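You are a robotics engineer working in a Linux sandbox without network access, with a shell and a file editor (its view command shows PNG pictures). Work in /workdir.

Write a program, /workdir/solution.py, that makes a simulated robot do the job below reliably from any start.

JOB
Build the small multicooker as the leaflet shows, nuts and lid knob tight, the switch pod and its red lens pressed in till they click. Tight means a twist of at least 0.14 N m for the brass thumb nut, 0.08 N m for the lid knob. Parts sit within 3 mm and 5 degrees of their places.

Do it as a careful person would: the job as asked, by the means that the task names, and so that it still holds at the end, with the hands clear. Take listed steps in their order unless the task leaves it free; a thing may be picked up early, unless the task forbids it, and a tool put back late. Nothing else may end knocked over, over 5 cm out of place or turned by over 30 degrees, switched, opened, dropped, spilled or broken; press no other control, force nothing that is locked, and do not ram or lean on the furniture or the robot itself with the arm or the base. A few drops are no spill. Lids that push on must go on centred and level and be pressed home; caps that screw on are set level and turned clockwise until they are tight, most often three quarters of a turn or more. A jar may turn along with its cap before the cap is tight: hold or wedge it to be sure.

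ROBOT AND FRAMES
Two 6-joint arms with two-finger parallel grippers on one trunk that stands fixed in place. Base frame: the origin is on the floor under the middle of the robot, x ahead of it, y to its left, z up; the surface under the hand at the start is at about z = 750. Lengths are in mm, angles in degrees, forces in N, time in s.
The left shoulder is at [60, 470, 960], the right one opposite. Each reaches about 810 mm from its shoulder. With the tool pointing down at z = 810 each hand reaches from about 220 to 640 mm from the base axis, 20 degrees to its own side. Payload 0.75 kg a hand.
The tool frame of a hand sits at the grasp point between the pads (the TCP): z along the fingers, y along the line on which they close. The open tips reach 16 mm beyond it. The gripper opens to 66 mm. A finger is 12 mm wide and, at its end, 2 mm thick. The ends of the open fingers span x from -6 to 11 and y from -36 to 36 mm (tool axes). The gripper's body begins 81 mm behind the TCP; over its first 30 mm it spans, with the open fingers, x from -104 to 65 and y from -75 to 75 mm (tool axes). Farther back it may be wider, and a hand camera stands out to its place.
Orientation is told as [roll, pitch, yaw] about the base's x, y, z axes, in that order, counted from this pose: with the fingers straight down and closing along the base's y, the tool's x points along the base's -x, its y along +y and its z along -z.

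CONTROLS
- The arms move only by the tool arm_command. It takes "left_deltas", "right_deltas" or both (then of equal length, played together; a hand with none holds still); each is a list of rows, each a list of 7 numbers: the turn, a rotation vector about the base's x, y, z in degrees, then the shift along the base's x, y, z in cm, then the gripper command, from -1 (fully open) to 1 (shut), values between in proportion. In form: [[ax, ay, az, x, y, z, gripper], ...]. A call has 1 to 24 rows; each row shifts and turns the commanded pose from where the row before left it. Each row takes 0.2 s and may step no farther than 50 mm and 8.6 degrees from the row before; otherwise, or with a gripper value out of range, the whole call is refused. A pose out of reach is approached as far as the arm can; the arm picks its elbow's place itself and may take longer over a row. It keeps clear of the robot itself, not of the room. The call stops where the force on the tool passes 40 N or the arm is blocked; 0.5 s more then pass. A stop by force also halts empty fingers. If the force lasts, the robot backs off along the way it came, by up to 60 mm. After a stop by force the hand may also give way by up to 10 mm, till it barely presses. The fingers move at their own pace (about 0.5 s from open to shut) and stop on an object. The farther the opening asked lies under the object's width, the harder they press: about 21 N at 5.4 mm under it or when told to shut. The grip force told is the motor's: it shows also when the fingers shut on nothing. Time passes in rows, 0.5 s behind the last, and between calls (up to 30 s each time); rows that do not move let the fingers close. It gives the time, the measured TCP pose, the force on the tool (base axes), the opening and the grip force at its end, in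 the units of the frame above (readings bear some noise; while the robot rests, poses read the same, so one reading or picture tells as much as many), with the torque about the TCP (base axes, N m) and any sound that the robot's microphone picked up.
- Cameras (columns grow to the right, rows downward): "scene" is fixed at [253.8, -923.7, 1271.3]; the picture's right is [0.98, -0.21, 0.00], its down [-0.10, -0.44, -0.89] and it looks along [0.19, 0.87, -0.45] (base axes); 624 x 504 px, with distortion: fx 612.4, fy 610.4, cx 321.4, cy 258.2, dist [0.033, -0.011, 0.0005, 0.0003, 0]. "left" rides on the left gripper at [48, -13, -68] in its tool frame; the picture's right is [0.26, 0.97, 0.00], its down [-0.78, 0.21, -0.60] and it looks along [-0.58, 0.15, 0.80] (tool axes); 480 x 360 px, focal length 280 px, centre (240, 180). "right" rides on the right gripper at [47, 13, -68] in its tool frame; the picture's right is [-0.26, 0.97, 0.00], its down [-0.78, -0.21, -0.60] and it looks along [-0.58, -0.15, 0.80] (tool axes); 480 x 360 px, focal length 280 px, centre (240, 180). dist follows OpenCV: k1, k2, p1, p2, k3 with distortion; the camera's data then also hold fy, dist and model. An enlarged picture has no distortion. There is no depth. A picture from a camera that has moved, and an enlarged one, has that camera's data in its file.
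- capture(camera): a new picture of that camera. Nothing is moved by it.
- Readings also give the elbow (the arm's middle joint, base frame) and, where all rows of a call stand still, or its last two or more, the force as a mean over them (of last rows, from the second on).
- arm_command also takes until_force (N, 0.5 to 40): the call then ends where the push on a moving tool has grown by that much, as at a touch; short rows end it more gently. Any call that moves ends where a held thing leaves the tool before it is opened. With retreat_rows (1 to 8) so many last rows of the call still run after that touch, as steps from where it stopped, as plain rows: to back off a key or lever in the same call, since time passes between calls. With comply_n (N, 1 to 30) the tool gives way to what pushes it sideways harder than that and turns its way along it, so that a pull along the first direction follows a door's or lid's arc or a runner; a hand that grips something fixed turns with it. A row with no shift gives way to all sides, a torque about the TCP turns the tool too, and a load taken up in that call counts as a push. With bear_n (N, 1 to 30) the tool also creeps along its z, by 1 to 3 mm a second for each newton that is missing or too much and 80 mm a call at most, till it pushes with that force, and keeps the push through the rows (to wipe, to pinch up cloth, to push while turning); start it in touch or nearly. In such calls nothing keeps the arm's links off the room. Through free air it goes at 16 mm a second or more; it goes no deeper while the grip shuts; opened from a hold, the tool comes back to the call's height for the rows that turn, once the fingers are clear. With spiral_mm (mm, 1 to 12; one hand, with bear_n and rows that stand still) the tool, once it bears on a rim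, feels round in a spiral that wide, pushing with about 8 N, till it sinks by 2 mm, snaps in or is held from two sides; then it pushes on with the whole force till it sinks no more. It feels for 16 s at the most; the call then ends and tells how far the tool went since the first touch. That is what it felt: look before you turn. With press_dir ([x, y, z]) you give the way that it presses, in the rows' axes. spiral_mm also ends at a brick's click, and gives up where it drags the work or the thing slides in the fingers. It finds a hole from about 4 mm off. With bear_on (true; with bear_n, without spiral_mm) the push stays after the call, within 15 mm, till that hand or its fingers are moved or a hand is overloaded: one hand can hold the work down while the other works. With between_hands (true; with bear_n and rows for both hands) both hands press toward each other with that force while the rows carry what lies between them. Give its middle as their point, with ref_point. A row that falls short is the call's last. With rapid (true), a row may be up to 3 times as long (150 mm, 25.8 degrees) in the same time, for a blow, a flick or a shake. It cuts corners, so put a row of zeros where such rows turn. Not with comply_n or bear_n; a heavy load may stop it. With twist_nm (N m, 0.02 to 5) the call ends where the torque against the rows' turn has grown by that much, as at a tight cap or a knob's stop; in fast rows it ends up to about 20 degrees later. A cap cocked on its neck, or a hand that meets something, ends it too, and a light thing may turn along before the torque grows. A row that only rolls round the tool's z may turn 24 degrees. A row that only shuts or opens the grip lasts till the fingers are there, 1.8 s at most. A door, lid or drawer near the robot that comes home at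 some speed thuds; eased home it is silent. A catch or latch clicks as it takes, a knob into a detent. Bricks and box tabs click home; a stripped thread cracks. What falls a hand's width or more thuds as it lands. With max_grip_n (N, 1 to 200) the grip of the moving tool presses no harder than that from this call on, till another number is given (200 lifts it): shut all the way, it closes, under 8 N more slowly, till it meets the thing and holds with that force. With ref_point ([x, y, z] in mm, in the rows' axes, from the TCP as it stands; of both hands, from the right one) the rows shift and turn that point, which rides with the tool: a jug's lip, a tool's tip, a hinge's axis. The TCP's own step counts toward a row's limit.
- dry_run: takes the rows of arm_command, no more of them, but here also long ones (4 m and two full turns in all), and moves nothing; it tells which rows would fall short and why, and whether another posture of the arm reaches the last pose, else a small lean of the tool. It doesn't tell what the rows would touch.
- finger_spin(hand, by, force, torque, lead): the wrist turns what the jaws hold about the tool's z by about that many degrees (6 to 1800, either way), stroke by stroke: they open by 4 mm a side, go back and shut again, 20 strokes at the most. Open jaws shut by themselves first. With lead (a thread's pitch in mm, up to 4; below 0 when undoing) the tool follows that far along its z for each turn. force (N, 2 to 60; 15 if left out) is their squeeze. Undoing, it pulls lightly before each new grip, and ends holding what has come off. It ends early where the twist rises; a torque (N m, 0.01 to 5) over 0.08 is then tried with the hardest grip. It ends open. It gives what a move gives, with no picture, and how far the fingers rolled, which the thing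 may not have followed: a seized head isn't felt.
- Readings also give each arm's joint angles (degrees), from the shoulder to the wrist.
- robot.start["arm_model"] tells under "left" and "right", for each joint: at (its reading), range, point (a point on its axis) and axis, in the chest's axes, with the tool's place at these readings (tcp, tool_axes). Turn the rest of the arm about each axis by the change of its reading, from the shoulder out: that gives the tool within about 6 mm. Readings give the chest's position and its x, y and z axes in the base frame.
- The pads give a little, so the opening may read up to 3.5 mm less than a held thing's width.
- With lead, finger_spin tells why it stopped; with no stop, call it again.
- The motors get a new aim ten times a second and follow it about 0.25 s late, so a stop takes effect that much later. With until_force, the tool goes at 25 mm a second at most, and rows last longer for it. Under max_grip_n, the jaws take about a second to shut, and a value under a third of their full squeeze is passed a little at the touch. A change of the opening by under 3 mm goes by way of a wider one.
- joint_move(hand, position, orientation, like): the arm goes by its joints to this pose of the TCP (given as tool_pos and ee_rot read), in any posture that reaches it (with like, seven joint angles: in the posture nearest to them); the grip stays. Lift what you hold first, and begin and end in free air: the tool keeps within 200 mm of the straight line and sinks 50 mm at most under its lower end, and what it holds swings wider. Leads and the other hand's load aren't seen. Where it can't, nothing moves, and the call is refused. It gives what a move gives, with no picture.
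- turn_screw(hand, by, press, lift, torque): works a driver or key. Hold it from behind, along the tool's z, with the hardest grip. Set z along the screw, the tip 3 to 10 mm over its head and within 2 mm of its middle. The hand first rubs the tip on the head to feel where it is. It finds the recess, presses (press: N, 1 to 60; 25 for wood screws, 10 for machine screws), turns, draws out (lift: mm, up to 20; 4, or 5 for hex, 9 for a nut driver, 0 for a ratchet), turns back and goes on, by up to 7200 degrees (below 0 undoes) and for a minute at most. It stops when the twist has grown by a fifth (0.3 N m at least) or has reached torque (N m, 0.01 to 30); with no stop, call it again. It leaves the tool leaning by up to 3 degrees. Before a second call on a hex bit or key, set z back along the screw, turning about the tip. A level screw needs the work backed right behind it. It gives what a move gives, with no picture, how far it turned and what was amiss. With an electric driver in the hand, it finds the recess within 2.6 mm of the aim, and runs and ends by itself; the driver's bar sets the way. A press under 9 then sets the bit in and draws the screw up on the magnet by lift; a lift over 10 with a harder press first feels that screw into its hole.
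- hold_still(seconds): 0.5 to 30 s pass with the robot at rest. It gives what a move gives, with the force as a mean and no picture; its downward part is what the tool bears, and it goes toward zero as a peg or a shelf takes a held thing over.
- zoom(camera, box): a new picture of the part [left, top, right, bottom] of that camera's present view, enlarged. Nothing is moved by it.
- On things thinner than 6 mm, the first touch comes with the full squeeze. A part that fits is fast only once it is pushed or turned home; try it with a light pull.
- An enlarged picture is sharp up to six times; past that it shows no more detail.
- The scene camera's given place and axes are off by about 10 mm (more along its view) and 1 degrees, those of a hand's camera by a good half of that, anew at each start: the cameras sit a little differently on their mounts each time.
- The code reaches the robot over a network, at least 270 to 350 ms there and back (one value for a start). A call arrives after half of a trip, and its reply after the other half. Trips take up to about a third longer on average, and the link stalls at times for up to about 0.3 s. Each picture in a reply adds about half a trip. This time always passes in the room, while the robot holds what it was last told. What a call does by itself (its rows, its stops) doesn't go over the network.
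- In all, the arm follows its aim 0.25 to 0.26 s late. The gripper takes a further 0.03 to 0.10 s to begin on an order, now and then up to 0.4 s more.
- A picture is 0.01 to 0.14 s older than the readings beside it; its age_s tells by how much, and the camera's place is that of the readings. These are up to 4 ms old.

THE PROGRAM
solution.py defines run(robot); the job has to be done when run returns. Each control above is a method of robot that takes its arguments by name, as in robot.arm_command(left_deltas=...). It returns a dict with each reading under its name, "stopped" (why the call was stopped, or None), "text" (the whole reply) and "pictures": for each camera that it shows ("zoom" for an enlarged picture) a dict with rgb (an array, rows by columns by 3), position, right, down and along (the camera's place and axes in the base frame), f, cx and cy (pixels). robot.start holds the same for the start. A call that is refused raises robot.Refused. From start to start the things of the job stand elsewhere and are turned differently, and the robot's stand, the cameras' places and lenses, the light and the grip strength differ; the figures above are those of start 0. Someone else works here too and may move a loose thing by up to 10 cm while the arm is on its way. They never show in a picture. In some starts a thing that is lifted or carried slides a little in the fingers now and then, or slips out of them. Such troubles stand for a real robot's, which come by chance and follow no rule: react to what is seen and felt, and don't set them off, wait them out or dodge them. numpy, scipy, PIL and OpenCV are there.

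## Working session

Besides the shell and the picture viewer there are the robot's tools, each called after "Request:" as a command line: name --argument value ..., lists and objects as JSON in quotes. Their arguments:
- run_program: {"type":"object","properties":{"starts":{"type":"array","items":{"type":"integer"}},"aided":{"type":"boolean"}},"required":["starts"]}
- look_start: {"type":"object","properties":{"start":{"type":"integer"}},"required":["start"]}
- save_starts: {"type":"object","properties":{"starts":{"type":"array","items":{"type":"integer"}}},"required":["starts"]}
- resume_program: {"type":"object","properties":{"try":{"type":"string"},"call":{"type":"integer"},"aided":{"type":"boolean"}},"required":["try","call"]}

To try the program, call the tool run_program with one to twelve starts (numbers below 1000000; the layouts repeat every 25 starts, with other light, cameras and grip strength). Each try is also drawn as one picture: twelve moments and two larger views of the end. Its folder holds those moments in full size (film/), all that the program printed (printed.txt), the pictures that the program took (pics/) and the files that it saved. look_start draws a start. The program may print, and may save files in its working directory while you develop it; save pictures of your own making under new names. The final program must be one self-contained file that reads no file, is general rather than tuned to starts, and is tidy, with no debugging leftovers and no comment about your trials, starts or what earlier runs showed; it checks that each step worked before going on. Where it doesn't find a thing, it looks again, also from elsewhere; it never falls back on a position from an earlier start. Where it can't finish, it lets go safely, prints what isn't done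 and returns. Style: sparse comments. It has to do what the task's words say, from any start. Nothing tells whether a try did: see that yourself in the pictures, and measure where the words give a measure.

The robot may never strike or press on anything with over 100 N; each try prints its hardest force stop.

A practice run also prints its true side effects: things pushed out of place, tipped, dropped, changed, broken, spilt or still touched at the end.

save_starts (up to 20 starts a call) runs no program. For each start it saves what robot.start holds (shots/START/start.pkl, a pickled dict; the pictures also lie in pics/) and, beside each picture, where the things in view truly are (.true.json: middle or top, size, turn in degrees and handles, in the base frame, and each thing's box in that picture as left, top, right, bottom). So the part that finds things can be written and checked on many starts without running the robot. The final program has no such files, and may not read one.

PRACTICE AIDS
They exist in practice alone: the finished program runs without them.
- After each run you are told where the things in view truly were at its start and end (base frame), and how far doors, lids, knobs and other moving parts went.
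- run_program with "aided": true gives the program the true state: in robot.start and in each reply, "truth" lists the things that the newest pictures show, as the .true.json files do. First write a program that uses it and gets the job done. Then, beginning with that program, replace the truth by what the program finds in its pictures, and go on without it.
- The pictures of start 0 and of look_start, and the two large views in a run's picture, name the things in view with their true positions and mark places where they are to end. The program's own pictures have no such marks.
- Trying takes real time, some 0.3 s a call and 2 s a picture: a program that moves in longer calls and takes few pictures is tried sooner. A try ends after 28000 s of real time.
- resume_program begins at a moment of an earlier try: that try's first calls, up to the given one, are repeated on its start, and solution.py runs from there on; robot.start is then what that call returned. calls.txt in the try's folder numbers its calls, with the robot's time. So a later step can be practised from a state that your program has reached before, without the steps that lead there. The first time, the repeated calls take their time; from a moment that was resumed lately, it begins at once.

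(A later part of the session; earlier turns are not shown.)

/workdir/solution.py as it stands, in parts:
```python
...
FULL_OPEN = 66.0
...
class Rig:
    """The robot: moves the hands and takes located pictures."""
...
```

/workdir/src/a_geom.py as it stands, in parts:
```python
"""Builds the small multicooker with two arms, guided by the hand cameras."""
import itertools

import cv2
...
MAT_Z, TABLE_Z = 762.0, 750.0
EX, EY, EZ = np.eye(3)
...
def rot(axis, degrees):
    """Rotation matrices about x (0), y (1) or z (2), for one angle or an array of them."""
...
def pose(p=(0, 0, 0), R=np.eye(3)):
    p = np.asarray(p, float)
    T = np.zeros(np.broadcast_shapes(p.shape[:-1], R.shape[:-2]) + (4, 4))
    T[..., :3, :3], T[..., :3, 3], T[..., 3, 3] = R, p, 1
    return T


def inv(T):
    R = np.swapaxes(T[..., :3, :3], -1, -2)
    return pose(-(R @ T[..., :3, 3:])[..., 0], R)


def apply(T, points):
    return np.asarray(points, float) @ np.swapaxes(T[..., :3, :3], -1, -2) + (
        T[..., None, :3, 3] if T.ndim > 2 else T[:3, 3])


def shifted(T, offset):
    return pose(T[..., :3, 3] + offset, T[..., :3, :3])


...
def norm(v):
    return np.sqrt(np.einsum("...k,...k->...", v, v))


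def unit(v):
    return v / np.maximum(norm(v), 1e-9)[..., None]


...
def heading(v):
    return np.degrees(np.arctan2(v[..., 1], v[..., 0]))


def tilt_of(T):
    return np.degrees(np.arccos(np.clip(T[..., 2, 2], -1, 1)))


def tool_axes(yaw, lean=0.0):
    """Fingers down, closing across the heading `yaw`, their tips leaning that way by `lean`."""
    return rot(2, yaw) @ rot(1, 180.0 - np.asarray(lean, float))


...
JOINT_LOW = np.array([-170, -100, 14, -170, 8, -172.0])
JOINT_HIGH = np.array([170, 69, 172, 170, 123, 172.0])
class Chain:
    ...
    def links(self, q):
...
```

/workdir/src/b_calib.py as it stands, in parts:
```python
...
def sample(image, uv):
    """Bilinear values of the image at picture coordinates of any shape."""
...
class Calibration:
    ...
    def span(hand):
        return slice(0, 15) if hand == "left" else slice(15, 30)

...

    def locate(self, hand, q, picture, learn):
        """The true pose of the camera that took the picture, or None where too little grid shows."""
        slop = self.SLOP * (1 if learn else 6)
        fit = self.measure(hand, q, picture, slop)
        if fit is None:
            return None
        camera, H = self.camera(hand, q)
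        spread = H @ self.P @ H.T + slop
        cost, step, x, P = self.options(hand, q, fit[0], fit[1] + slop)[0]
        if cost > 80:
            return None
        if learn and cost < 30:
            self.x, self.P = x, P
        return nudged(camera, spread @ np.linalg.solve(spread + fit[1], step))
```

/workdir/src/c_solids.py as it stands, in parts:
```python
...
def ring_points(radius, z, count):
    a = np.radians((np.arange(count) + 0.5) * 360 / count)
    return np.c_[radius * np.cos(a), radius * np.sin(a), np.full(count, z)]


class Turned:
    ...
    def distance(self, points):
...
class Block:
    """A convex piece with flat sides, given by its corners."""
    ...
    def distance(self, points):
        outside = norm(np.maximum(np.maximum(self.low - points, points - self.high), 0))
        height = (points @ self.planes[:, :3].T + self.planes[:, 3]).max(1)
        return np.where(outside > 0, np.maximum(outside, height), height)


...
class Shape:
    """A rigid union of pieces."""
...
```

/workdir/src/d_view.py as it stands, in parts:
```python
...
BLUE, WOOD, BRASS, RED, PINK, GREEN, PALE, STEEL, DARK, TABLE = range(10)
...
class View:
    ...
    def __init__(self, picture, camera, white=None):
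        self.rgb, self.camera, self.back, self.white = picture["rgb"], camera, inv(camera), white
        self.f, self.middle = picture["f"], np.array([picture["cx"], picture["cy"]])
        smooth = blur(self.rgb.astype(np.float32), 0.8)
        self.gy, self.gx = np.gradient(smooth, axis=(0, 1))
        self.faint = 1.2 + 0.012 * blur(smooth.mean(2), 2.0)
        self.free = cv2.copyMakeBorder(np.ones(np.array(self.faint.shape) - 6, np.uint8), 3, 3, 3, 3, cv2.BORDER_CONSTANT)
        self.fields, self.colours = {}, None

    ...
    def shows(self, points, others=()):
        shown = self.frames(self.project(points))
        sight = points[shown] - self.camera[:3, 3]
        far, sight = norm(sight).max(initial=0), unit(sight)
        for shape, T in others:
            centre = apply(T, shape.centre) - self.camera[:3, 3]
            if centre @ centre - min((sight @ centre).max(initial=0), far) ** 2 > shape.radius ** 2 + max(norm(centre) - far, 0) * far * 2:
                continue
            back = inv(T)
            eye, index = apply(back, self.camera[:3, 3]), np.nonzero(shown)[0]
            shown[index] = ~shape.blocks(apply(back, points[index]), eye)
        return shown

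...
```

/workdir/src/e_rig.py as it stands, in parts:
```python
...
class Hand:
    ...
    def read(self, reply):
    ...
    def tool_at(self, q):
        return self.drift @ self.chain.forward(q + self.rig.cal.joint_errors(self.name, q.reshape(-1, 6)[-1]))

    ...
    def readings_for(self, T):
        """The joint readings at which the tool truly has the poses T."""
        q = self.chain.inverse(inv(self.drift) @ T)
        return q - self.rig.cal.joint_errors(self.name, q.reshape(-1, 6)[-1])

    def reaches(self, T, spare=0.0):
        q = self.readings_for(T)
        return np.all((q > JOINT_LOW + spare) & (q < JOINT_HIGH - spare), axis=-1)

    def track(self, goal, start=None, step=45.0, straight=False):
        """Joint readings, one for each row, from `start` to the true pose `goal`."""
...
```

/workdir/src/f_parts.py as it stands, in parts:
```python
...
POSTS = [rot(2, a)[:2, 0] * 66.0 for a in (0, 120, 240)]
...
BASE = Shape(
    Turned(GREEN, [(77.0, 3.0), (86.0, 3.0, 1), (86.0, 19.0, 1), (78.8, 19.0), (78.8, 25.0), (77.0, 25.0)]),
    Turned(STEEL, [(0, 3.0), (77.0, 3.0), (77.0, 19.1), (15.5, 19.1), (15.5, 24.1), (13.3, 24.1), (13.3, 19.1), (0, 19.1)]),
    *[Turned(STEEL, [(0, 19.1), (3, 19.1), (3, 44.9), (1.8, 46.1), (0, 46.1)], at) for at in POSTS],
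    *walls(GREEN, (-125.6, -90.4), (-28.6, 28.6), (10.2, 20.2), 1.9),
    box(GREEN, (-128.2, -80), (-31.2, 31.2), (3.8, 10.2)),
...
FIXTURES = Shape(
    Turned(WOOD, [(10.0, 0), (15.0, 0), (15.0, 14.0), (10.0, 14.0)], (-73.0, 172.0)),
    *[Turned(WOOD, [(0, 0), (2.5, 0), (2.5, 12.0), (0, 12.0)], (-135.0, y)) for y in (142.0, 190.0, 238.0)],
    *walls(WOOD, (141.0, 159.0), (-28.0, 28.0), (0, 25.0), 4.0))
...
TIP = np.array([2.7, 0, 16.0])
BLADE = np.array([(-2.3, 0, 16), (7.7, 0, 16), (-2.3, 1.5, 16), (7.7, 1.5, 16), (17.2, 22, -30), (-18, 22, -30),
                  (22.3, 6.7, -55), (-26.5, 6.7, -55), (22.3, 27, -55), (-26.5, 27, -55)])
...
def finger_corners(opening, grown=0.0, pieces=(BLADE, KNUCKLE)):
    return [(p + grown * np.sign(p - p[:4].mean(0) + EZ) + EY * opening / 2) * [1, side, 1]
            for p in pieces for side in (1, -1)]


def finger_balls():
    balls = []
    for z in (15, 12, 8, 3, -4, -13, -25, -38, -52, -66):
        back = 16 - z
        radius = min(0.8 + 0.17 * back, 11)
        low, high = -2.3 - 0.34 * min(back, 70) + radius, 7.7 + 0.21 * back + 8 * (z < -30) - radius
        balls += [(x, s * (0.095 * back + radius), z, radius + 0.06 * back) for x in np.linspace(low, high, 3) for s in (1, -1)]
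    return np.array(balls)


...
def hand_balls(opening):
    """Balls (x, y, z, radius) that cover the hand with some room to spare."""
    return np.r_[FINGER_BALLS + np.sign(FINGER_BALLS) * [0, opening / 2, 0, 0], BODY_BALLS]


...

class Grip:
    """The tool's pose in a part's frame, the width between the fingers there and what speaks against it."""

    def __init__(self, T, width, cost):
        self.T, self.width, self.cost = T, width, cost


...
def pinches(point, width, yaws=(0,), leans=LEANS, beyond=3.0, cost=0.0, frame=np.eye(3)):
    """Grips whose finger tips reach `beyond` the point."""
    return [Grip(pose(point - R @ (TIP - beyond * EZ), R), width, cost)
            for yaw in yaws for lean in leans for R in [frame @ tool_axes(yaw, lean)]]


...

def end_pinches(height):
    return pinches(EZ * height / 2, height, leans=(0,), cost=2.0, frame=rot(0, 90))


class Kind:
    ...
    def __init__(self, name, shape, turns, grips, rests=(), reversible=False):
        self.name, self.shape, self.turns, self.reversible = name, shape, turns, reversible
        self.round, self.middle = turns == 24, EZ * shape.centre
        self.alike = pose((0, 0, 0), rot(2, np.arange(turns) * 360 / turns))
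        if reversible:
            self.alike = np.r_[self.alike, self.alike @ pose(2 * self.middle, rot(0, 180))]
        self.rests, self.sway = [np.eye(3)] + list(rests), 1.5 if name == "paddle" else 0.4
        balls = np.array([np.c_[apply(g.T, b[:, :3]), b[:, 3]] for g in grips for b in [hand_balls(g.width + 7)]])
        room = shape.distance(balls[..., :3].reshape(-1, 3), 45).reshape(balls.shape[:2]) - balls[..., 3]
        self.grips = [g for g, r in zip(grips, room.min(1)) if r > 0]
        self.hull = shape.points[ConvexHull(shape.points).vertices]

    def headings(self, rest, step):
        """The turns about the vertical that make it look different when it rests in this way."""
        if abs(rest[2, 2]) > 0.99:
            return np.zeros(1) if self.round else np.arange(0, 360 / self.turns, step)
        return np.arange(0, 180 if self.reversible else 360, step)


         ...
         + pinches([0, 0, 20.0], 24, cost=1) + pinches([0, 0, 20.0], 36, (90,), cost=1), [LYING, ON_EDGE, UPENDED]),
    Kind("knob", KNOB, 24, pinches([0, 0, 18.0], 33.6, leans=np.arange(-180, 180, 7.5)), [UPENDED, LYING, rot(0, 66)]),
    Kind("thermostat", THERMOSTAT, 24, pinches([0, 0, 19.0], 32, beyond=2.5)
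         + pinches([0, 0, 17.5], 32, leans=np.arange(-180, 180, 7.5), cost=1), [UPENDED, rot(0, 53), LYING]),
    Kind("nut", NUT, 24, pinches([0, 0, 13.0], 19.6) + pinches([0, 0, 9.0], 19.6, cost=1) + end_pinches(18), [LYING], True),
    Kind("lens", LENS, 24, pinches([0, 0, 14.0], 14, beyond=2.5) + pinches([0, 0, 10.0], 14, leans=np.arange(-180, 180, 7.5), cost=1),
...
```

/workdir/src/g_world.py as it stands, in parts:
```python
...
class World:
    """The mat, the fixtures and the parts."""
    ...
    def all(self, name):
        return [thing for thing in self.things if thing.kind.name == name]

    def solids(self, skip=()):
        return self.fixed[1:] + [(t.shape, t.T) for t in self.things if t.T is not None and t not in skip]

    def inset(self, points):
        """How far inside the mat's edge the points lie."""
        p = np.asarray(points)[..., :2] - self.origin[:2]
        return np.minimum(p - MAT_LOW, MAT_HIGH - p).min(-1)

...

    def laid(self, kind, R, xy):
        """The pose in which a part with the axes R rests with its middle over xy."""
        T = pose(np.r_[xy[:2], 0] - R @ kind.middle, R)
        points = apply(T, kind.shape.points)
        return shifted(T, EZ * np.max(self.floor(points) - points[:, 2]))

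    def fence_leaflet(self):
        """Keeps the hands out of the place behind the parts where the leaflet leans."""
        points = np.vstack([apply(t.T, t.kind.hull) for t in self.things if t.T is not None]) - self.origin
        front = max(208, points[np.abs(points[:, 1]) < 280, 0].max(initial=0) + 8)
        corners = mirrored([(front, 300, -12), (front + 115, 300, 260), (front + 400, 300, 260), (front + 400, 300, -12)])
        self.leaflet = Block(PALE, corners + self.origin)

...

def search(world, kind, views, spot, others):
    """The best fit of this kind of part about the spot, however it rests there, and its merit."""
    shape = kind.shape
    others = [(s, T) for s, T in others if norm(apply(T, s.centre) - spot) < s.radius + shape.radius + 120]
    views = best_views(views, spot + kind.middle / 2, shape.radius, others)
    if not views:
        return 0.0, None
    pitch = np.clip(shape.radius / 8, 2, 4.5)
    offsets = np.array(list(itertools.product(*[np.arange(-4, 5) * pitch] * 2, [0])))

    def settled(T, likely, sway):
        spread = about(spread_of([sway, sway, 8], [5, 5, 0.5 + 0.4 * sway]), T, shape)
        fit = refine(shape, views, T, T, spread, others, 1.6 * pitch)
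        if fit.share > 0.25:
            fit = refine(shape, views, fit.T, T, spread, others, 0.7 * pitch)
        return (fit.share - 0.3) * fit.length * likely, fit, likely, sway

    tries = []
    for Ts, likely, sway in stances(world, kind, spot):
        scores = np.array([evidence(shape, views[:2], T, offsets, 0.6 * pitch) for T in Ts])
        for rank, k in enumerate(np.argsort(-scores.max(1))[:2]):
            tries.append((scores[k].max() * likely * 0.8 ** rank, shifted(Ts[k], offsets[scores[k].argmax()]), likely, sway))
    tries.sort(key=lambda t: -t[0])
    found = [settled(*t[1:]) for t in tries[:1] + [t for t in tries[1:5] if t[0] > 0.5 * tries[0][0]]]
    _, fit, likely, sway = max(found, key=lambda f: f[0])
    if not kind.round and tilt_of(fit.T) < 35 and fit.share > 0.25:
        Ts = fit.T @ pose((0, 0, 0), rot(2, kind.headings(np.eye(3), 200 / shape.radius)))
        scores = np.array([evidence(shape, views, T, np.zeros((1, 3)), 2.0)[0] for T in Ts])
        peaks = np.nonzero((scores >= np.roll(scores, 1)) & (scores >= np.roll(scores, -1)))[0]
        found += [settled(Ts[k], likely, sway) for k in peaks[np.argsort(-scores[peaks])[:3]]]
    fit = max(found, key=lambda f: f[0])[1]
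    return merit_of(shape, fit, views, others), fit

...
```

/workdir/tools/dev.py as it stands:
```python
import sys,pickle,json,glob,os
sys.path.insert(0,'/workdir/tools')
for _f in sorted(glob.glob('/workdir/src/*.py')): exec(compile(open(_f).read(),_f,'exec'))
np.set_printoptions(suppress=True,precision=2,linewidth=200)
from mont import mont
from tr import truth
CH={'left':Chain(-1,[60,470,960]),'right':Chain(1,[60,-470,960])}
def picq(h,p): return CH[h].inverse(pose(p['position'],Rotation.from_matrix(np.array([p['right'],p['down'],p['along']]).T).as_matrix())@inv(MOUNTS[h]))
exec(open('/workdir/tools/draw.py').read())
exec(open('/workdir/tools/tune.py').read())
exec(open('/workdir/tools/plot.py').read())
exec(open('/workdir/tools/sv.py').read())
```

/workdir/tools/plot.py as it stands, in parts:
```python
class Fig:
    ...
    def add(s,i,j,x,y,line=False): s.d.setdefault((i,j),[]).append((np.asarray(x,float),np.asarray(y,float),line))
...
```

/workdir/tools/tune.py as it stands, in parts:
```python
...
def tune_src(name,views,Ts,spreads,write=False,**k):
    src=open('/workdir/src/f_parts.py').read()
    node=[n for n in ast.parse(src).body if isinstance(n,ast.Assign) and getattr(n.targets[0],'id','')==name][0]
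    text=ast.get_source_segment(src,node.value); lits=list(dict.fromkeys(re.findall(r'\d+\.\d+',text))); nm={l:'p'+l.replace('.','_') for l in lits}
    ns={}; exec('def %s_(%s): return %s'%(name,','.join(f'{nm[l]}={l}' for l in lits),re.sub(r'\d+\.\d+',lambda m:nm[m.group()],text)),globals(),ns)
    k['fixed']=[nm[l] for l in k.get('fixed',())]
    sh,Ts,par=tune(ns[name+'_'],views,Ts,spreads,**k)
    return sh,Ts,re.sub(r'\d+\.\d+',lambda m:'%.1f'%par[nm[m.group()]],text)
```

```bash
cd /workdir && python - <<'E'
import re
def sub(f,a,b,n=1):
    s=open(f).read(); assert s.count(a)>=1,(f,a); open(f,'w').write(s.replace(a,b,n))
sub('src/a_geom.py','import itertools\n','import functools\nimport itertools\n')
sub('src/b_calib.py','''    def locate(self, hand''','''    def pin(self, hand, shift):
        """Takes in that the hand's camera sits this far from where it was believed to."""
        H = np.eye(32)[self.span(hand)][12:]
        gain = self.P @ H.T @ np.linalg.inv(H @ self.P @ H.T + 0.04 * np.eye(3))
        self.x, self.P = self.x + gain @ shift, self.P - gain @ H @ self.P

    def locate(self, hand''')
sub('src/d_view.py','self.fields, self.colours = {}, None','self.fields, self.colours, self.hiders = {}, None, []')
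sub('src/d_view.py','for shape, T in others:\n            centre','for shape, T in list(others) + self.hiders:\n            centre')
sub('src/f_parts.py','''def finger_balls():''','''OPEN_FINGERS = Shape(*[Block(DARK, corners, False) for corners in finger_corners(FULL_OPEN, pieces=[BLADE])])
FINGER = Shape(*[Block(DARK, corners) for corners in finger_corners(0, 1.2)[::2]])


def finger_balls():''')
sub('src/f_parts.py','''class Grip:
    """The tool's pose in a part's frame, the width between the fingers there and what speaks against it."""

    def __init__(self, T, width, cost):
        self.T, self.width, self.cost = T, width, cost
''','''SPARE = 9.0


class Grip:
    """The tool's pose in a part's frame, the width between the fingers there and what speaks against it."""

    def __init__(self, T, width, cost=0.0):
        self.T, self.width, self.cost = T, width, cost
        self.opening = min(width + SPARE, FULL_OPEN)
''')
sub('src/f_parts.py','''        balls = np.array([np.c_[apply(g.T, b[:, :3]), b[:, 3]] for g in grips for b in [hand_balls(g.width + 7)]])
        room = shape.distance(balls[..., :3].reshape(-1, 3), 45).reshape(balls.shape[:2]) - balls[..., 3]
        self.grips = [g for g, r in zip(grips, room.min(1)) if r > 0]
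        self.hull = shape.points[ConvexHull(shape.points).vertices]
''','''        self.candidates = grips
        self.hull = shape.points[ConvexHull(shape.points).vertices]
        points = shape.points[::len(shape.points) // 200 + 1]
        self.balls = np.c_[points, np.full(len(points), np.clip(shape.radius / 15, 1, 6))]

    @functools.cached_property
    def grips(self):
        """Those grips which the open hand can take without touching the part."""
        def free(grip):
            balls = np.vstack([hand_balls(grip.opening) - [0, 0, back, 0] for back in (0, 10, 25)])
            return np.all(self.shape.distance(apply(grip.T, balls[:, :3]), 45) > balls[:, 3])
        return [grip for grip in self.candidates if free(grip)]

    def matched(self, T, like):
        """Of the poses that look the same as T, the one turned most like `like`."""
        Ts = T @ self.alike
        T = Ts[np.einsum("nij,ij->n", Ts[:, :3, :3], like[:3, :3]).argmax()]
        M = T[:3, :3].T @ like[:3, :3]
        return T @ pose(R=rot(2, self.round * np.degrees(np.arctan2(M[1, 0] - M[0, 1], M[0, 0] + M[1, 1]))))
''')
sub('src/f_parts.py','''def end_pinches(''','''def screw_pinch(z, width):
    """The upright grip that has the part on the wrist's axis and the finger tips at this height."""
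    return [Grip(pose([0, 0, z + TIP[2]], tool_axes(0)), width)]


def end_pinches(''')
sub('src/f_parts.py','''KNOB, 24, pinches(''','''KNOB, 24, screw_pinch(13.5, 33.6) + pinches(''')
sub('src/f_parts.py','''NUT, 24, pinches(''','''NUT, 24, screw_pinch(10.5, 19.6) + pinches(''')
sub('src/g_world.py','''def search(world, kind, views, spot, others):
    """The best fit of this kind of part about the spot, however it rests there, and its merit."""''','''def search(world, kind, views, spot, others, before=None):
    """The merit and the best fit of this kind of part about the spot, be it as `before` or resting in any way."""''')
sub('src/g_world.py','''    _, fit, likely, sway = max(found''','''    if before is not None:
        found.append(settled(before, 1.1, 0.4 if tilt_of(before) < 2 else 3.0))
    _, fit, likely, sway = max(found''')
sub('src/g_world.py','''    def laid(self''','''    def open_space(self, skip, kept):
        """A function that tells how far points on the table lie from anything there and from the outlines `kept`."""
        spots = self.spots(3.0)
        free = np.pad(np.ones(np.array(spots.shape[:2]) - 2, np.uint8), 1)

        def cells(points):
            return (points - spots[0, 0])[..., [1, 0]] / 3.0

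        outlines = [apply(T, piece.edges[:, :3]) for shape, T in self.solids(skip) for piece in shape.pieces]
        for outline in outlines + list(kept) + [self.leaflet.corners]:
            cv2.fillConvexPoly(free, cv2.convexHull(cells(outline).round().astype(np.int32)), 0)
        space = cv2.distanceTransform(free, cv2.DIST_L2, 5) * 3.0
        return lambda points: sample(space, cells(points) + 0.5)

    def laid(self''')
E
cat > src/h_plan.py <<'E'


# ---------------------------------------------------------------- planning

class Setback(Exception):
    """Something did not work out, and may be tried again."""


def hover(T, share=1.0):
    """Where the tool waits before it goes to the pose T."""
    return shifted(T, share * (15 * EZ - 45 * T[..., :3, 2]))


def arm_balls(hand, T, balls):
    """The balls that ride on the tool at the poses T, and those of the forearm."""
    elbow, wrist = (p[..., None, :] for p in hand.chain.links(hand.readings_for(T))[3:5])
    forearm = wrist + np.linspace(0.15, 1, 6)[:, None] * (elbow - wrist)
    centres = np.concatenate([apply(T, balls[..., :3]), forearm], -2)
    radii = np.concatenate([balls[..., 3:], np.full(balls.shape[:-2] + (6, 1), 38.0)], -2)
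    return np.concatenate([centres, np.broadcast_to(radii, centres.shape[:-1] + (1,))], -1)


def carried_balls(hand):
    balls = hand_balls(max(hand.width, hand.opening))
    if hand.held is None:
        return balls
    load = hand.held.kind.balls
    return np.r_[balls, np.c_[apply(hand.hold, load[:, :3]), load[:, 3]]]


def strain(hand, T):
    """How awkward the tool poses T are for the arm: infinite where it cannot take them."""
    q = hand.readings_for(T)
    cost = (np.maximum(50 - q[..., 2], 0) / 16) ** 2 + (q[..., 3] / 60) ** 2 + (np.maximum(np.abs(q[..., 5]) - 90, 0) / 35) ** 2
    return np.where(np.all((q > JOINT_LOW + 6) & (q < JOINT_HIGH - 6), -1), cost, np.inf)


def route(world, hand, goal, step):
    """Joint readings that lead up, across and down to the goal, no higher than need be."""
    start, balls, skip = hand.tool, carried_balls(hand), [hand.held]

    def leg(T, q, pace, straight=True):
        return np.clip(hand.track(T, q, pace, straight), JOINT_LOW + 2, JOINT_HIGH - 2)

    def room(way, balls):
        return world.room(arm_balls(hand, hand.tool_at(way), balls), skip, within=15.0).min()

    best = -np.inf, None
    for height in np.arange(max(start[2, 3], goal[2, 3]), 1150, 20.0):
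        above = [shifted(T, EZ * (height - T[2, 3])) for T in (start, goal)]
        up = leg(above[0], hand.q, step)
        for straight in (True, False)[hand.held is None:]:
            across = np.r_[up[-1:], leg(above[1], up[-1], 15.0, straight)]
            least = room(across, balls) if np.abs(np.diff(across, axis=0)).max() < 20 else -np.inf
            if least > best[0]:
                across = leg(above[1], up[-1], step, straight)
                best = least, np.r_[up, up[-1:], across, across[-1:], leg(goal, across[-1], min(step, 30.0))]
        if best[0] > 12:
            break
    if best[0] < 2:
        raise Setback("there is no free way for the %s arm" % hand.name)
    return best[1]


def vantage(world, hands, point, distance, avoid=()):
    """The hand and the tool pose for a look at the point, along another line than those in `avoid`."""
    R = tool_axes(np.arange(0, 360, 20.0)[:, None], np.arange(-36, 37, 9.0)).reshape(-1, 3, 3)
    options = []
    for hand, far in itertools.product(hands, (1, 1.25, 1.6)):
        mount = hand.rig.cal.mount(hand.name)
        sight = R @ mount[:3, :3] @ unit(np.array([0, -0.15, 1]))
        T = pose(point - far * distance * sight - R @ mount[:3, 3], R)
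        cost = strain(hand, T) + ((np.degrees(np.arccos(-sight[:, 2])) - 18) / 14) ** 2 + 8 * (far - 1)
        cost += norm(hand.readings_for(T) - hand.q) / 150 + sum(4 * np.exp((sight @ line - 1) * 12) for line in avoid)
        options += [(cost[k], hand, T[k], sight[k]) for k in np.nonzero(cost < np.inf)[0]]
    for _, hand, T, sight in sorted(options, key=lambda o: o[0]):
        if world.room(arm_balls(hand, T, hand_balls(FULL_OPEN)), within=25.0).min() > 20:
            return hand, T, sight
    raise Setback("a place cannot be looked at")


class Move:
    """One way to carry a part: the hand, its grip (a pose in the part's frame) and the pose that the part gets."""

    def __init__(self, hand, grip, goal, final):
        self.hand, self.grip, self.goal, self.final = hand, grip, goal, final


class Planner:
    """Finds how to get a part to a pose, setting it down on the way where the grip or the hand has to change."""
    DETOUR = 6.0

    def __init__(self, world, hands, thing, kept):
        self.world, self.hands, self.thing, self.kind, self.kept = world, hands, thing, thing.kind, kept
        self.holder = next((hand for hand in hands if hand.held is thing), None)
        self.grips = thing.kind.grips + ([Grip(inv(self.holder.hold), self.holder.grip.width)] if self.holder else [])
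        self.poses = np.array([grip.T for grip in self.grips])
        self.balls = np.array([hand_balls(grip.opening) for grip in self.grips])

    def crowding(self, hand, T, index):
        """What it costs that other things are near as the hand goes to the poses T with these grips."""
        room = np.full(len(T), 12.0)
        for poses in (T, hover(T, 0.25), hover(T, 0.6), hover(T), shifted(T, 25 * EZ)):
            for live in np.array_split(np.nonzero(room > 0.7)[0], len(T) // 300 + 1):
                if len(live):
                    balls = arm_balls(hand, poses[live], self.balls[index[live]])
                    room[live] = np.minimum(room[live], self.world.room(balls, [self.thing], within=5.0).min(1))
        return np.where((room > 0.7) & hand.reaches(hover(T)), (np.maximum(4.5 - room, 0) / 2) ** 2, np.inf)

    def options(self, T, shifts=np.zeros((1, 3)), checked=True, lean=28.0):
        """For the part at T moved by each shift: the cost of each hand and grip, and the look-alike turn to go with it."""
        tools = T @ self.kind.alike[:, None] @ self.poses
        lowest = (np.einsum("sgk,gnk->sgn", tools[..., 2, :3], self.balls[..., :3]) - self.balls[..., 3]).min(2) + tools[..., 2, 3]
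        ground = TABLE_Z if checked else apply(T, self.kind.hull)[:, 2].min()
        turn, index = np.nonzero((lowest > ground + 0.7) & (tools[..., 2, 2] < 0.05) & (np.abs(tools[..., 2, 1]) < 0.55))
        tools = tools[turn, index]
        own = np.array([grip.cost for grip in self.grips])[index] + ((180 - tilt_of(tools)) / lean) ** 2 + 25 * tools[:, 2, 1] ** 2
        cost = np.full((len(shifts), len(self.hands), len(self.kind.alike), len(self.grips)), np.inf, np.float32)
        for h, hand in enumerate(self.hands if len(tools) else ()):
            found = own + strain(hand, shifted(tools, shifts[:, None]))
            live = np.nonzero(found[0] < np.inf)[0]
            if checked and len(live):
                found[0, live] += self.crowding(hand, tools[live], index[live])
            cost[:, h, turn, index] = found
        return cost.min(2), cost.argmin(2)

    def stages(self, rests):
        """Free places on the table: the part's poses there, their costs, and the options at each."""
        world, kind, found = self.world, self.kind, []
        space, spots = world.open_space([self.thing], self.kept), world.spots(10.0).reshape(-1, 3)
        spots = spots[np.min([norm((spots - hand.chain.shoulder)[:, :2]) for hand in self.hands], 0) < 680]
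        square = (spots[:, :2] // 60) @ [1, 100]
        for rest, yaw in ((rest, yaw) for rest in rests for yaw in kind.headings(rest, 30)):
            T = shifted(world.laid(kind, rot(2, yaw) @ rest, world.origin), -world.origin)
            outline = apply(T, kind.hull) * [1, 1, 0]
            outline = outline[cv2.convexHull(np.float32(outline[:, :2]), returnPoints=False)[:, 0]]
            outline = np.vstack([outline[::len(outline) // 24 + 1] * k for k in np.linspace(0, 1, int(kind.shape.radius / 18) + 2)])
            free = space(spots[:, None] + outline).min(1)
            level = np.where(world.inset(spots) > 0, world.inset(spots[:, None] + 0.8 * outline).min(1),
                             -world.inset(spots[:, None] + outline).max(1)) > 8
            price = np.where(level & (free > 12), (np.maximum(45 - free, 0) / 20) ** 2 + 0.5 * (spots[:, 2] < MAT_Z), np.inf)
            order = np.argsort(price)[:np.sum(price < np.inf)]
            chosen = order[np.unique(square[order], return_index=True)[1]]
            if len(chosen):
                cost, turn = self.options(shifted(T, spots[chosen[0]]), spots[chosen] - spots[chosen[0]], False)
                found += zip(shifted(T, spots[chosen]), price[chosen], cost, turn)
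        return found

    def plan(self, goal, screwed=False, aside=False):
        """The first move toward the goal; with `aside`, one that ends on the table."""
        last, last_turn = (a[0] for a in self.options(goal, checked=not aside, lean=15.0))
        if screwed:
            last[:, 1:] = np.inf
        if self.holder:
            first, first_turn = np.full(last.shape, np.inf), np.zeros(last.shape, int)
            first[self.hands.index(self.holder), -1] = 0
        else:
            first, first_turn = (a[0] for a in self.options(self.thing.T))

        def move(h, g, T, turn, final):
            before = self.kind.alike[first_turn[h, g]]
            grip = Grip(before @ self.poses[g], self.grips[g].width)
            return Move(self.hands[h], grip, T @ self.kind.alike[turn[h, g]] @ inv(before), final)

        direct = first + last + (np.inf if aside else 0)
        least, best = direct.min(), move(*np.unravel_index(direct.argmin(), direct.shape), goal, last_turn, True)
        upright = [] if self.kind.name == "paddle" else self.kind.rests[:1]
        for rests in (upright, upright + [R for R in self.kind.rests if abs(R[2, 2]) < 0.1]):
            if least > self.DETOUR + first.min() + last.min() + 2 and (rests is upright or least == np.inf):
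                found = self.detour(self.stages(rests), first, last, least)
                if found:
                    least, best = found[0], move(*found[1:], False)
        if least == np.inf:
            raise Setback("no hand can take the %s to its place" % self.kind.name)
        return best

    def detour(self, stages, first, last, limit):
        """The cheapest way over the stages, if under the limit: its cost, then hand, grip, pose and turns of its first move."""
        if not stages:
            return None
        poses, price, cost, turn = (np.array(column) for column in zip(*stages))
        checked = set()
        for _ in range(40):
            ahead, chain = last, []
            for _ in range(3):
                onward = (cost + ahead).reshape(len(cost), -1)
                landing = cost + (onward.min(1) + price + self.DETOUR)[:, None, None]
                chain.append((landing.argmin(0), landing.min(0) < last, onward.argmin(1)))
                ahead = np.minimum(last, landing.min(0))
            total = first + landing.min(0)
            if not total.min() < limit:
                return None
            h, g = held = np.unravel_index(total.argmin(), total.shape)
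            used = []
            for stage, staged, onward in chain[::-1]:
                if used and not staged[held]:
                    break
                used.append(stage[held])
                held = np.unravel_index(onward[used[-1]], total.shape)
            if checked.issuperset(used):
                return total.min(), h, g, poses[used[0]], turn[used[0]]
            for k in set(used) - checked:
                cost[k], turn[k] = (a[0] for a in self.options(poses[k]))
                checked.add(k)
        return None


def swept_gap(points, start, sites):
    """How far each point stays from the base as it slides from the pose `start` to each of the sites."""
    gaps = []
    for centre, radius in (([0, 0, 0], 87), ([-108, 0, 0], 38)):
        a, run = apply(start, centre)[:2], (apply(sites, [centre])[:, :, :2] - apply(start, centre)[:2])
        share = np.clip(np.sum((points[:, :2] - a) * run, -1) / (np.sum(run * run, -1) + 1e-9), 0, 1)
        gaps.append(norm(points[:, :2] - a - share[..., None] * run) - radius)
    return np.minimum(*gaps)


def in_the_way(thing, start, sites):
    """For each site, whether the thing would hinder the base on its way there or the cooker's growth."""
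    points = apply(thing.T, thing.kind.hull[::len(thing.kind.hull) // 40 + 1])
    early = thing.kind.name in ("spring", "spacer", "plate", "nut", "thermostat")
    moving = norm(sites[:, :3, 3] - start[:3, 3]) > 5
    near = norm(points[:, :2] - sites[:, None, :2, 3]).min(1) < (0 if early else 100 if thing.kind.name == "shell" else 122)
    return near | (moving & (swept_gap(points, start, sites).min(1) < 8))


def choose_site(world, hands):
    """A pose for the base in which one arm reaches the posts and the lid's knob with its tool upright."""
    start = world.all("base")[0].T
    steps = np.array(list(itertools.product(range(-90, 61, 10), range(-345, 346, 15), range(-24, 25, 12))), float)
    sites = pose(start[:3, 3] + steps * [1, 1, 0], rot(2, steps[:, 2]) @ start[:3, :3])
    tools = pose(apply(sites, [(*post, 66) for post in POSTS] + [(0, 0, 180)]), tool_axes(0))
    elbows = [hand.readings_for(tools)[..., 2].min(1) for hand in hands]
    cost = np.min([np.where(e > 34, (np.maximum(60 - e, 0) / 9) ** 2, np.inf) for e in elbows], 0)
    cost += norm(steps[:, :2]) / 100 + (steps[:, 2] / 24) ** 2 + 2 * steps.any(1)
    cost[(world.inset(sites[:, :3, 3]) < 95) | (world.inset(apply(sites, [(-108, 0, 0)])[:, 0]) < 5)] = np.inf
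    sites, cost = sites[cost < np.inf], cost[cost < np.inf]
    fixtures = FIXTURES.points[::20] + world.origin
    cost[swept_gap(fixtures, start, sites).min(1) < 8] += 100
    for thing in world.things:
        if thing.kind.name == "paddle":
            cost += (np.maximum(200 - norm((sites[:, :3, 3] - thing.middle)[:, :2]), 0) / 25) ** 2
        elif thing.kind.name != "base":
            cost += in_the_way(thing, start, sites) * (1.5 + (thing.shape.radius / 35) ** 2 + 10 * (thing.kind.name == "shell"))
    return sites[cost.argmin()]
E
cat > tmp/p.py <<'E'
exec(open('/workdir/tools/dev.py').read())
import time
class FakeRobot:
    def __init__(s,k): s.start=pickle.load(open(f'shots/{k}/start.pkl','rb'))
def world_of(s):
    rig=Rig(FakeRobot(s)); rig.cal.x=pickle.load(open(f'tmp/sv{s}.pkl','rb'))[1]
    o,Ts=pickle.load(open(f'tmp/w{s}.pkl','rb')); W=World(o)
    for t,T in zip(W.things,Ts): t.T=T
    W.things=[t for t in W.things if t.T is not None]; W.fence_leaflet(); return rig,W
SE={'spring':(0,0,19),'spacer':(66,0,19),'plate':(0,0,33),'nut':(66,0,38),'thermostat':(0,0,32),'shell':(0,0,19),'pod':(-108,0,10.2),'lens':(-108,0,45),'pot':(0,0,47),'lid':(0,0,117),'knob':(0,0,149),'cup':(0,101.1,50.5),'holder':(0,-98.9,50.5),'paddle':(0,-98.9,52.5)}
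def desc(m,t):
    a=t.T@m.grip.T; b=m.goal@m.grip.T
    return '%s %s tilt %.0f>%.0f elbow %.0f>%.0f'%(m.hand.name[0],'FINAL' if m.final else np.round(m.goal[:2,3]),180-tilt_of(a),180-tilt_of(b),m.hand.readings_for(a)[2],m.hand.readings_for(b)[2])
if __name__=='__main__':
  for s in map(int,sys.argv[1:]):
    rig,W=world_of(s); t0=time.time(); site=choose_site(W,rig.hands); b=W.all('base')[0]
    bl=[t for t in W.things if t.kind.name not in('base','paddle') and in_the_way(t,b.T,site[None])[0]]
    print('start',s,b.T[:2,3].round(),'->',site[:2,3].round(),round(heading(site[:3,0])),[t.kind.name for t in bl],'%.1fs'%(time.time()-t0))
    ring=ring_points(125,0,24); kept=[np.r_[apply(site,ring),apply(b.T,BASE.points[::20]),apply(site,BASE.points[::20])]]
    for t in bl:
        try: m=Planner(W,rig.hands,t,kept).plan(site@pose(SE[t.kind.name]),t.kind.name in('nut','knob'),True); print('   aside',t.kind.name,desc(m,t)); t.T=m.goal
        except Setback as e: print('   aside',e)
    b.T=site
    for n in SE:
        for k,t in enumerate(W.all(n)):
            goal=site@pose(R=rot(2,120*k))@pose(SE[n]); out=[]; t0=time.time()
            for _ in range(5):
                try: m=Planner(W,rig.hands,t,[apply(site,ring)]).plan(goal,n in('nut','knob'))
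                except Setback as e: out.append('FAIL %s'%t.T[:3,3].round()); break
                out.append(desc(m,t)); t.T=m.goal
                if m.final: break
            t.T=goal if n!='thermostat' else shifted(goal,-9*EZ)
            if len(out)>1 or 'FAIL' in out[0] or time.time()-t0>8: print('  ',n,' | '.join(out),'%.1fs'%(time.time()-t0))
E
(python tmp/p.py 0 1 > tmp/o1.txt 2>&1 & python tmp/p.py 9 8 > tmp/o2.txt 2>&1; wait); cat tmp/o1.txt tmp/o2.txt
```

```text
start 0 [449.  30.] -> [399.  90.] 0 ['thermostat', 'nut'] 0.3s
   aside thermostat l [397. 280.] tilt 0>0 elbow 92>110
   aside nut l [427. 450.] tilt 0>0 elbow 77>115
   nut r [297. -60.] tilt 0>0 elbow 69>88 | l FINAL tilt 0>0 elbow 43>95 2.5s
   knob r [297. -60.] tilt 0>0 elbow 111>89 | l FINAL tilt 0>0 elbow 43>65 2.0s
   cup r [297. -60.] tilt 1>0 elbow 67>88 | l FINAL tilt 0>0 elbow 41>95 1.1s
start 1 [497. -21.] -> [437. -96.] -12 [] 0.3s
   spring l [355.  59.] tilt 37>52 elbow 83>56 | r FINAL tilt 8>8 elbow 44>77 2.4s
   nut r [ 555. -351.] tilt 15>15 elbow 39>93 | r FINAL tilt 0>0 elbow 77>90 2.2s
   thermostat l [345.  59.] tilt 0>0 elbow 58>79 | r FINAL tilt 8>8 elbow 47>76 2.2s
   shell l [535. 309.] tilt 1>2 elbow 48>72 | l FINAL tilt 15>15 elbow 54>31 5.7s
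   pod FAIL [ 698. -121.  749.] 0.1s
   knob r [ 565. -361.] tilt 7>8 elbow 97>83 | r FINAL tilt 0>0 elbow 74>56 1.8s
   cup r [355.  59.] tilt 30>30 elbow 47>73 | l FINAL tilt 15>15 elbow 93>38 0.8s
start 9 [546.  31.] -> [ 476. -134.] -24 ['spacer'] 0.2s
   aside spacer r [ 585. -309.] tilt 15>15 elbow 103>81
   spring l [395.  51.] tilt 0>0 elbow 124>66 | r FINAL tilt 15>15 elbow 52>85 2.2s
   spacer l [395.  51.] tilt 0>0 elbow 80>66 | r FINAL tilt 15>15 elbow 52>64 0.8s
   plate l [425.  51.] tilt 0>0 elbow 123>67 | r FINAL tilt 15>15 elbow 48>86 2.4s
   thermostat FAIL [666. -32. 762.] 0.3s
   shell l [475.  51.] tilt 16>15 elbow 38>49 | r FINAL tilt 8>8 elbow 33>89 6.3s
   knob FAIL [ 773. -314.  775.] 0.5s
   cup FAIL [ 647. -360.  762.] 0.1s
   paddle FAIL [686.  38. 765.] 0.1s
start 8 [ 503. -112.] -> [ 473. -202.] 0 ['knob', 'nut'] 0.3s
   aside knob r [ 611. -512.] tilt 0>0 elbow 95>60
   aside nut r [ 521. -472.] tilt 0>0 elbow 86>92
   spring FAIL [661. -41. 762.] 0.5s
   spacer r [ 351. -352.] tilt 45>45 elbow 123>93 | r FINAL tilt 0>0 elbow 129>80 3.8s
   plate l [421. -12.] tilt 1>0 elbow 114>53 | r FINAL tilt 0>0 elbow 60>93 2.7s
   thermostat l [371. -42.] tilt 15>15 elbow 56>63 | r FINAL tilt 0>0 elbow 69>81 2.2s
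   shell l [471. -22.] tilt 0>2 elbow 49>49 | r FINAL tilt 2>2 elbow 51>97 5.2s
   pod FAIL [ 731. -185.  749.] 0.0s
   holder FAIL [ 693. -482.  777.] 0.1s
```

```bash
cd /workdir && cat > tmp/q.py <<'E'
import sys; sys.argv=sys.argv[:1]; __name__='x'
exec(open('tmp/p.py').read())
for s in range(12):
    rig,W=world_of(s); out=[]
    for t in W.things:
        if t.kind.name=='base': continue
        d=min(norm((t.middle-h.chain.shoulder)[:2]) for h in rig.hands)
        if d<620 and t.T[0,3]>260: continue
        p=Planner(W,rig.hands,t,[]); a=p.options(t.T)[0].min(); L=W.leaflet; W.leaflet=None; b=p.options(t.T)[0].min(); W.leaflet=L; c=p.options(t.T,checked=False)[0].min()
        if a>6: out.append('%s %s d%.0f %.0f/%.0f/%.0f'%(t.kind.name,(t.middle)[:2].round(),d,a,b,c))
    print(s,W.origin[:2].round(),'front %.0f'%(W.leaflet.low[0]-W.origin[0]),' | '.join(out))
E
python tmp/q.py
```

```text
0 [449.  30.] front 208 
1 [497. -21.] front 244 paddle [646. -21.] d738 7/7/7 | pod [ 697. -121.] d727 inf/inf/inf
2 [391.  80.] front 220 
3 [447.  30.] front 228 
4 [ 393. -172.] front 263 
5 [494.  78.] front 233 thermostat [695. 196.] d692 inf/inf/2
6 [398. -71.] front 247 spacer [620. 198.] d622 inf/inf/0
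7 [442. -71.] front 257 spring [630. -56.] d704 inf/inf/2 | spacer [611.  56.] d689 inf/inf/2 | spacer [648.  36.] d730 inf/inf/inf | spacer [682. 190.] d682 inf/inf/2
8 [ 503. -112.] front 265 holder [ 713. -471.] d653 inf/inf/inf | pod [ 731. -185.] d729 inf/inf/inf | spring [661. -41.] d738 inf/inf/inf
9 [547.  31.] front 208 paddle [688.  28.] d768 inf/inf/inf | knob [ 773. -314.] d730 inf/inf/inf | thermostat [666. -32.] d748 inf/inf/inf
10 [498.  78.] front 242 
11 [ 393. -120.] front 260 thermostat [ 629. -116.] d670 inf/inf/1
```

```bash
cd /workdir && python - <<'E'
import pickle
s=pickle.load(open('shots/0/start.pkl','rb'))
print(s['arm_model']['right']); print(s.keys())
E
grep -h -i "short\|limit" runs/0*/printed.txt | head -12
```

```text
{'at': [43.83, 20.11, 0.0, 78.51, -0.02, 82.61, 43.52], 'range': [[-175.0, 175.0], [-104.0, 70.0], [0.0, 0.0], [2.0, 178.0], [-175.0, 175.0], [-105.0, 126.0], [-175.0, 175.0]], 'point': [[60.0, -470.0, -48.1], [60.0, -470.0, 0.0], [60.0, -470.0, 0.0], [174.7, -359.8, 261.2], [317.4, -222.9, 231.3], [388.7, -154.4, 216.3], [387.1, -156.0, 111.6]], 'axis': [[0.0, 0.0, 1.0], [-0.6926, 0.7214, 0.0], [0.0, 0.0, 0.0], [-0.6926, 0.7214, 0.0], [0.7132, 0.6847, -0.1499], [-0.6926, 0.7213, -0.0004], [-0.0152, -0.0152, -0.9998]], 'slides': [False, False, False, False, False, False, False], 'tcp': [385.7, -157.4, 16.6], 'tool_axes': [[-0.9999, -0.0046, 0.0145], [-0.0048, 0.9999, -0.0151], [-0.0144, -0.0152, -0.9998]]}
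dict_keys(['stopped', 'text', 'time_s', 'left_tool_pos', 'left_ee_rot', 'left_contact_force', 'left_wrist_torque', 'left_opening', 'left_grasp_force', 'left_joint angles', 'left_elbow', 'right_tool_pos', 'right_ee_rot', 'right_contact_force', 'right_wrist_torque', 'right_opening', 'right_grasp_force', 'right_joint angles', 'right_elbow', 'chest position', 'chest axes', 'pictures', 'arm_model'])
{'stopped': None, 'text': 'left hand would fall short: row 1 (row 1: the arm is stretched; short by 299.0 mm and 0.0 degrees; no clear posture reaches the last pose from here)', 'left hand would fall short': 'row 1 (row 1: the arm is stretched; short by 299.0 mm and 0.0 degrees; no clear posture reaches the last pose from here)', 'pictures': {}}
D 50 0 0 200 True left hand would fall short: row 1 (row 1: the arm would meet the robot's body; short by 6.0 mm and 0.0 degrees; no clear posture reaches the last pose from here; it does with the tool turned by [-11.0, 11.0, 0.0] degrees about the base axes)
D 50 90 0 230 True left hand would fall short: row 1 (row 1: the arm would meet the robot's body; short by 6.0 mm and 0.0 degrees; no clear posture reaches the last pose from here; it does with the tool turned by [-11.0, 10.0, -1.0] degrees about the base axes)
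D 50 0 -25 180 True left hand would fall short: row 1 (row 1: the arm would meet the robot's body; short by 14.0 mm and 1.0 degrees; no clear posture reaches the last pose from here)
D 50 90 30 240 True left hand would fall short: row 1 (row 1: the arm would meet the robot's body; short by 6.0 mm and 0.0 degrees; no clear posture reaches the last pose from here; it does with the tool turned by [-15.0, 0.0, 0.0] degrees about the base axes)
D 250 0 0 200 True left hand would fall short: row 1 (row 1: the arm would meet the robot's body; short by 8.0 mm and 0.0 degrees; no clear posture reaches the last pose from here; it does with the tool turned by [-11.0, 11.0, 0.0] degrees about the base axes)
D 250 90 0 230 True left hand would fall short: row 1 (row 1: the arm would meet the robot's body; short by 14.0 mm and 1.0 degrees; no clear posture reaches the last pose from here; it does with the tool turned by [-11.0, 11.0, 0.0] degrees about the base axes)
D 250 0 -25 180 True left hand would fall short: row 1 (row 1: the arm would meet the robot's body; short by 11.0 mm and 0.0 degrees; no clear posture reaches the last pose from here)
D 250 90 30 250 True left hand would fall short: row 1 (row 1: the arm would meet the robot's body; short by 4.0 mm and 0.0 degrees; no clear posture reaches the last pose from here; it does with the tool turned by [-15.0, 0.0, 0.0] degrees about the base axes)
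D 350 0 0 200 True left hand would fall short: row 1 (row 1: the arm would meet the robot's body; short by 8.0 mm and 0.0 degrees; no clear posture reaches the last pose from here; it does with the tool turned by [-11.0, 11.0, 0.0] degrees about the base axes)
D 350 90 0 230 True left hand would fall short: row 1 (row 1: the arm would meet the robot's body; short by 16.0 mm and 1.0 degrees; no clear posture reaches the last pose from here; it does with the tool turned by [-11.0, 11.0, 0.0] degrees about the base axes)
D 350 0 -25 180 True left hand would fall short: row 1 (row 1: the arm would meet the robot's body; short by 10.0 mm and 0.0 degrees; no clear posture reaches the last pose from here)
```

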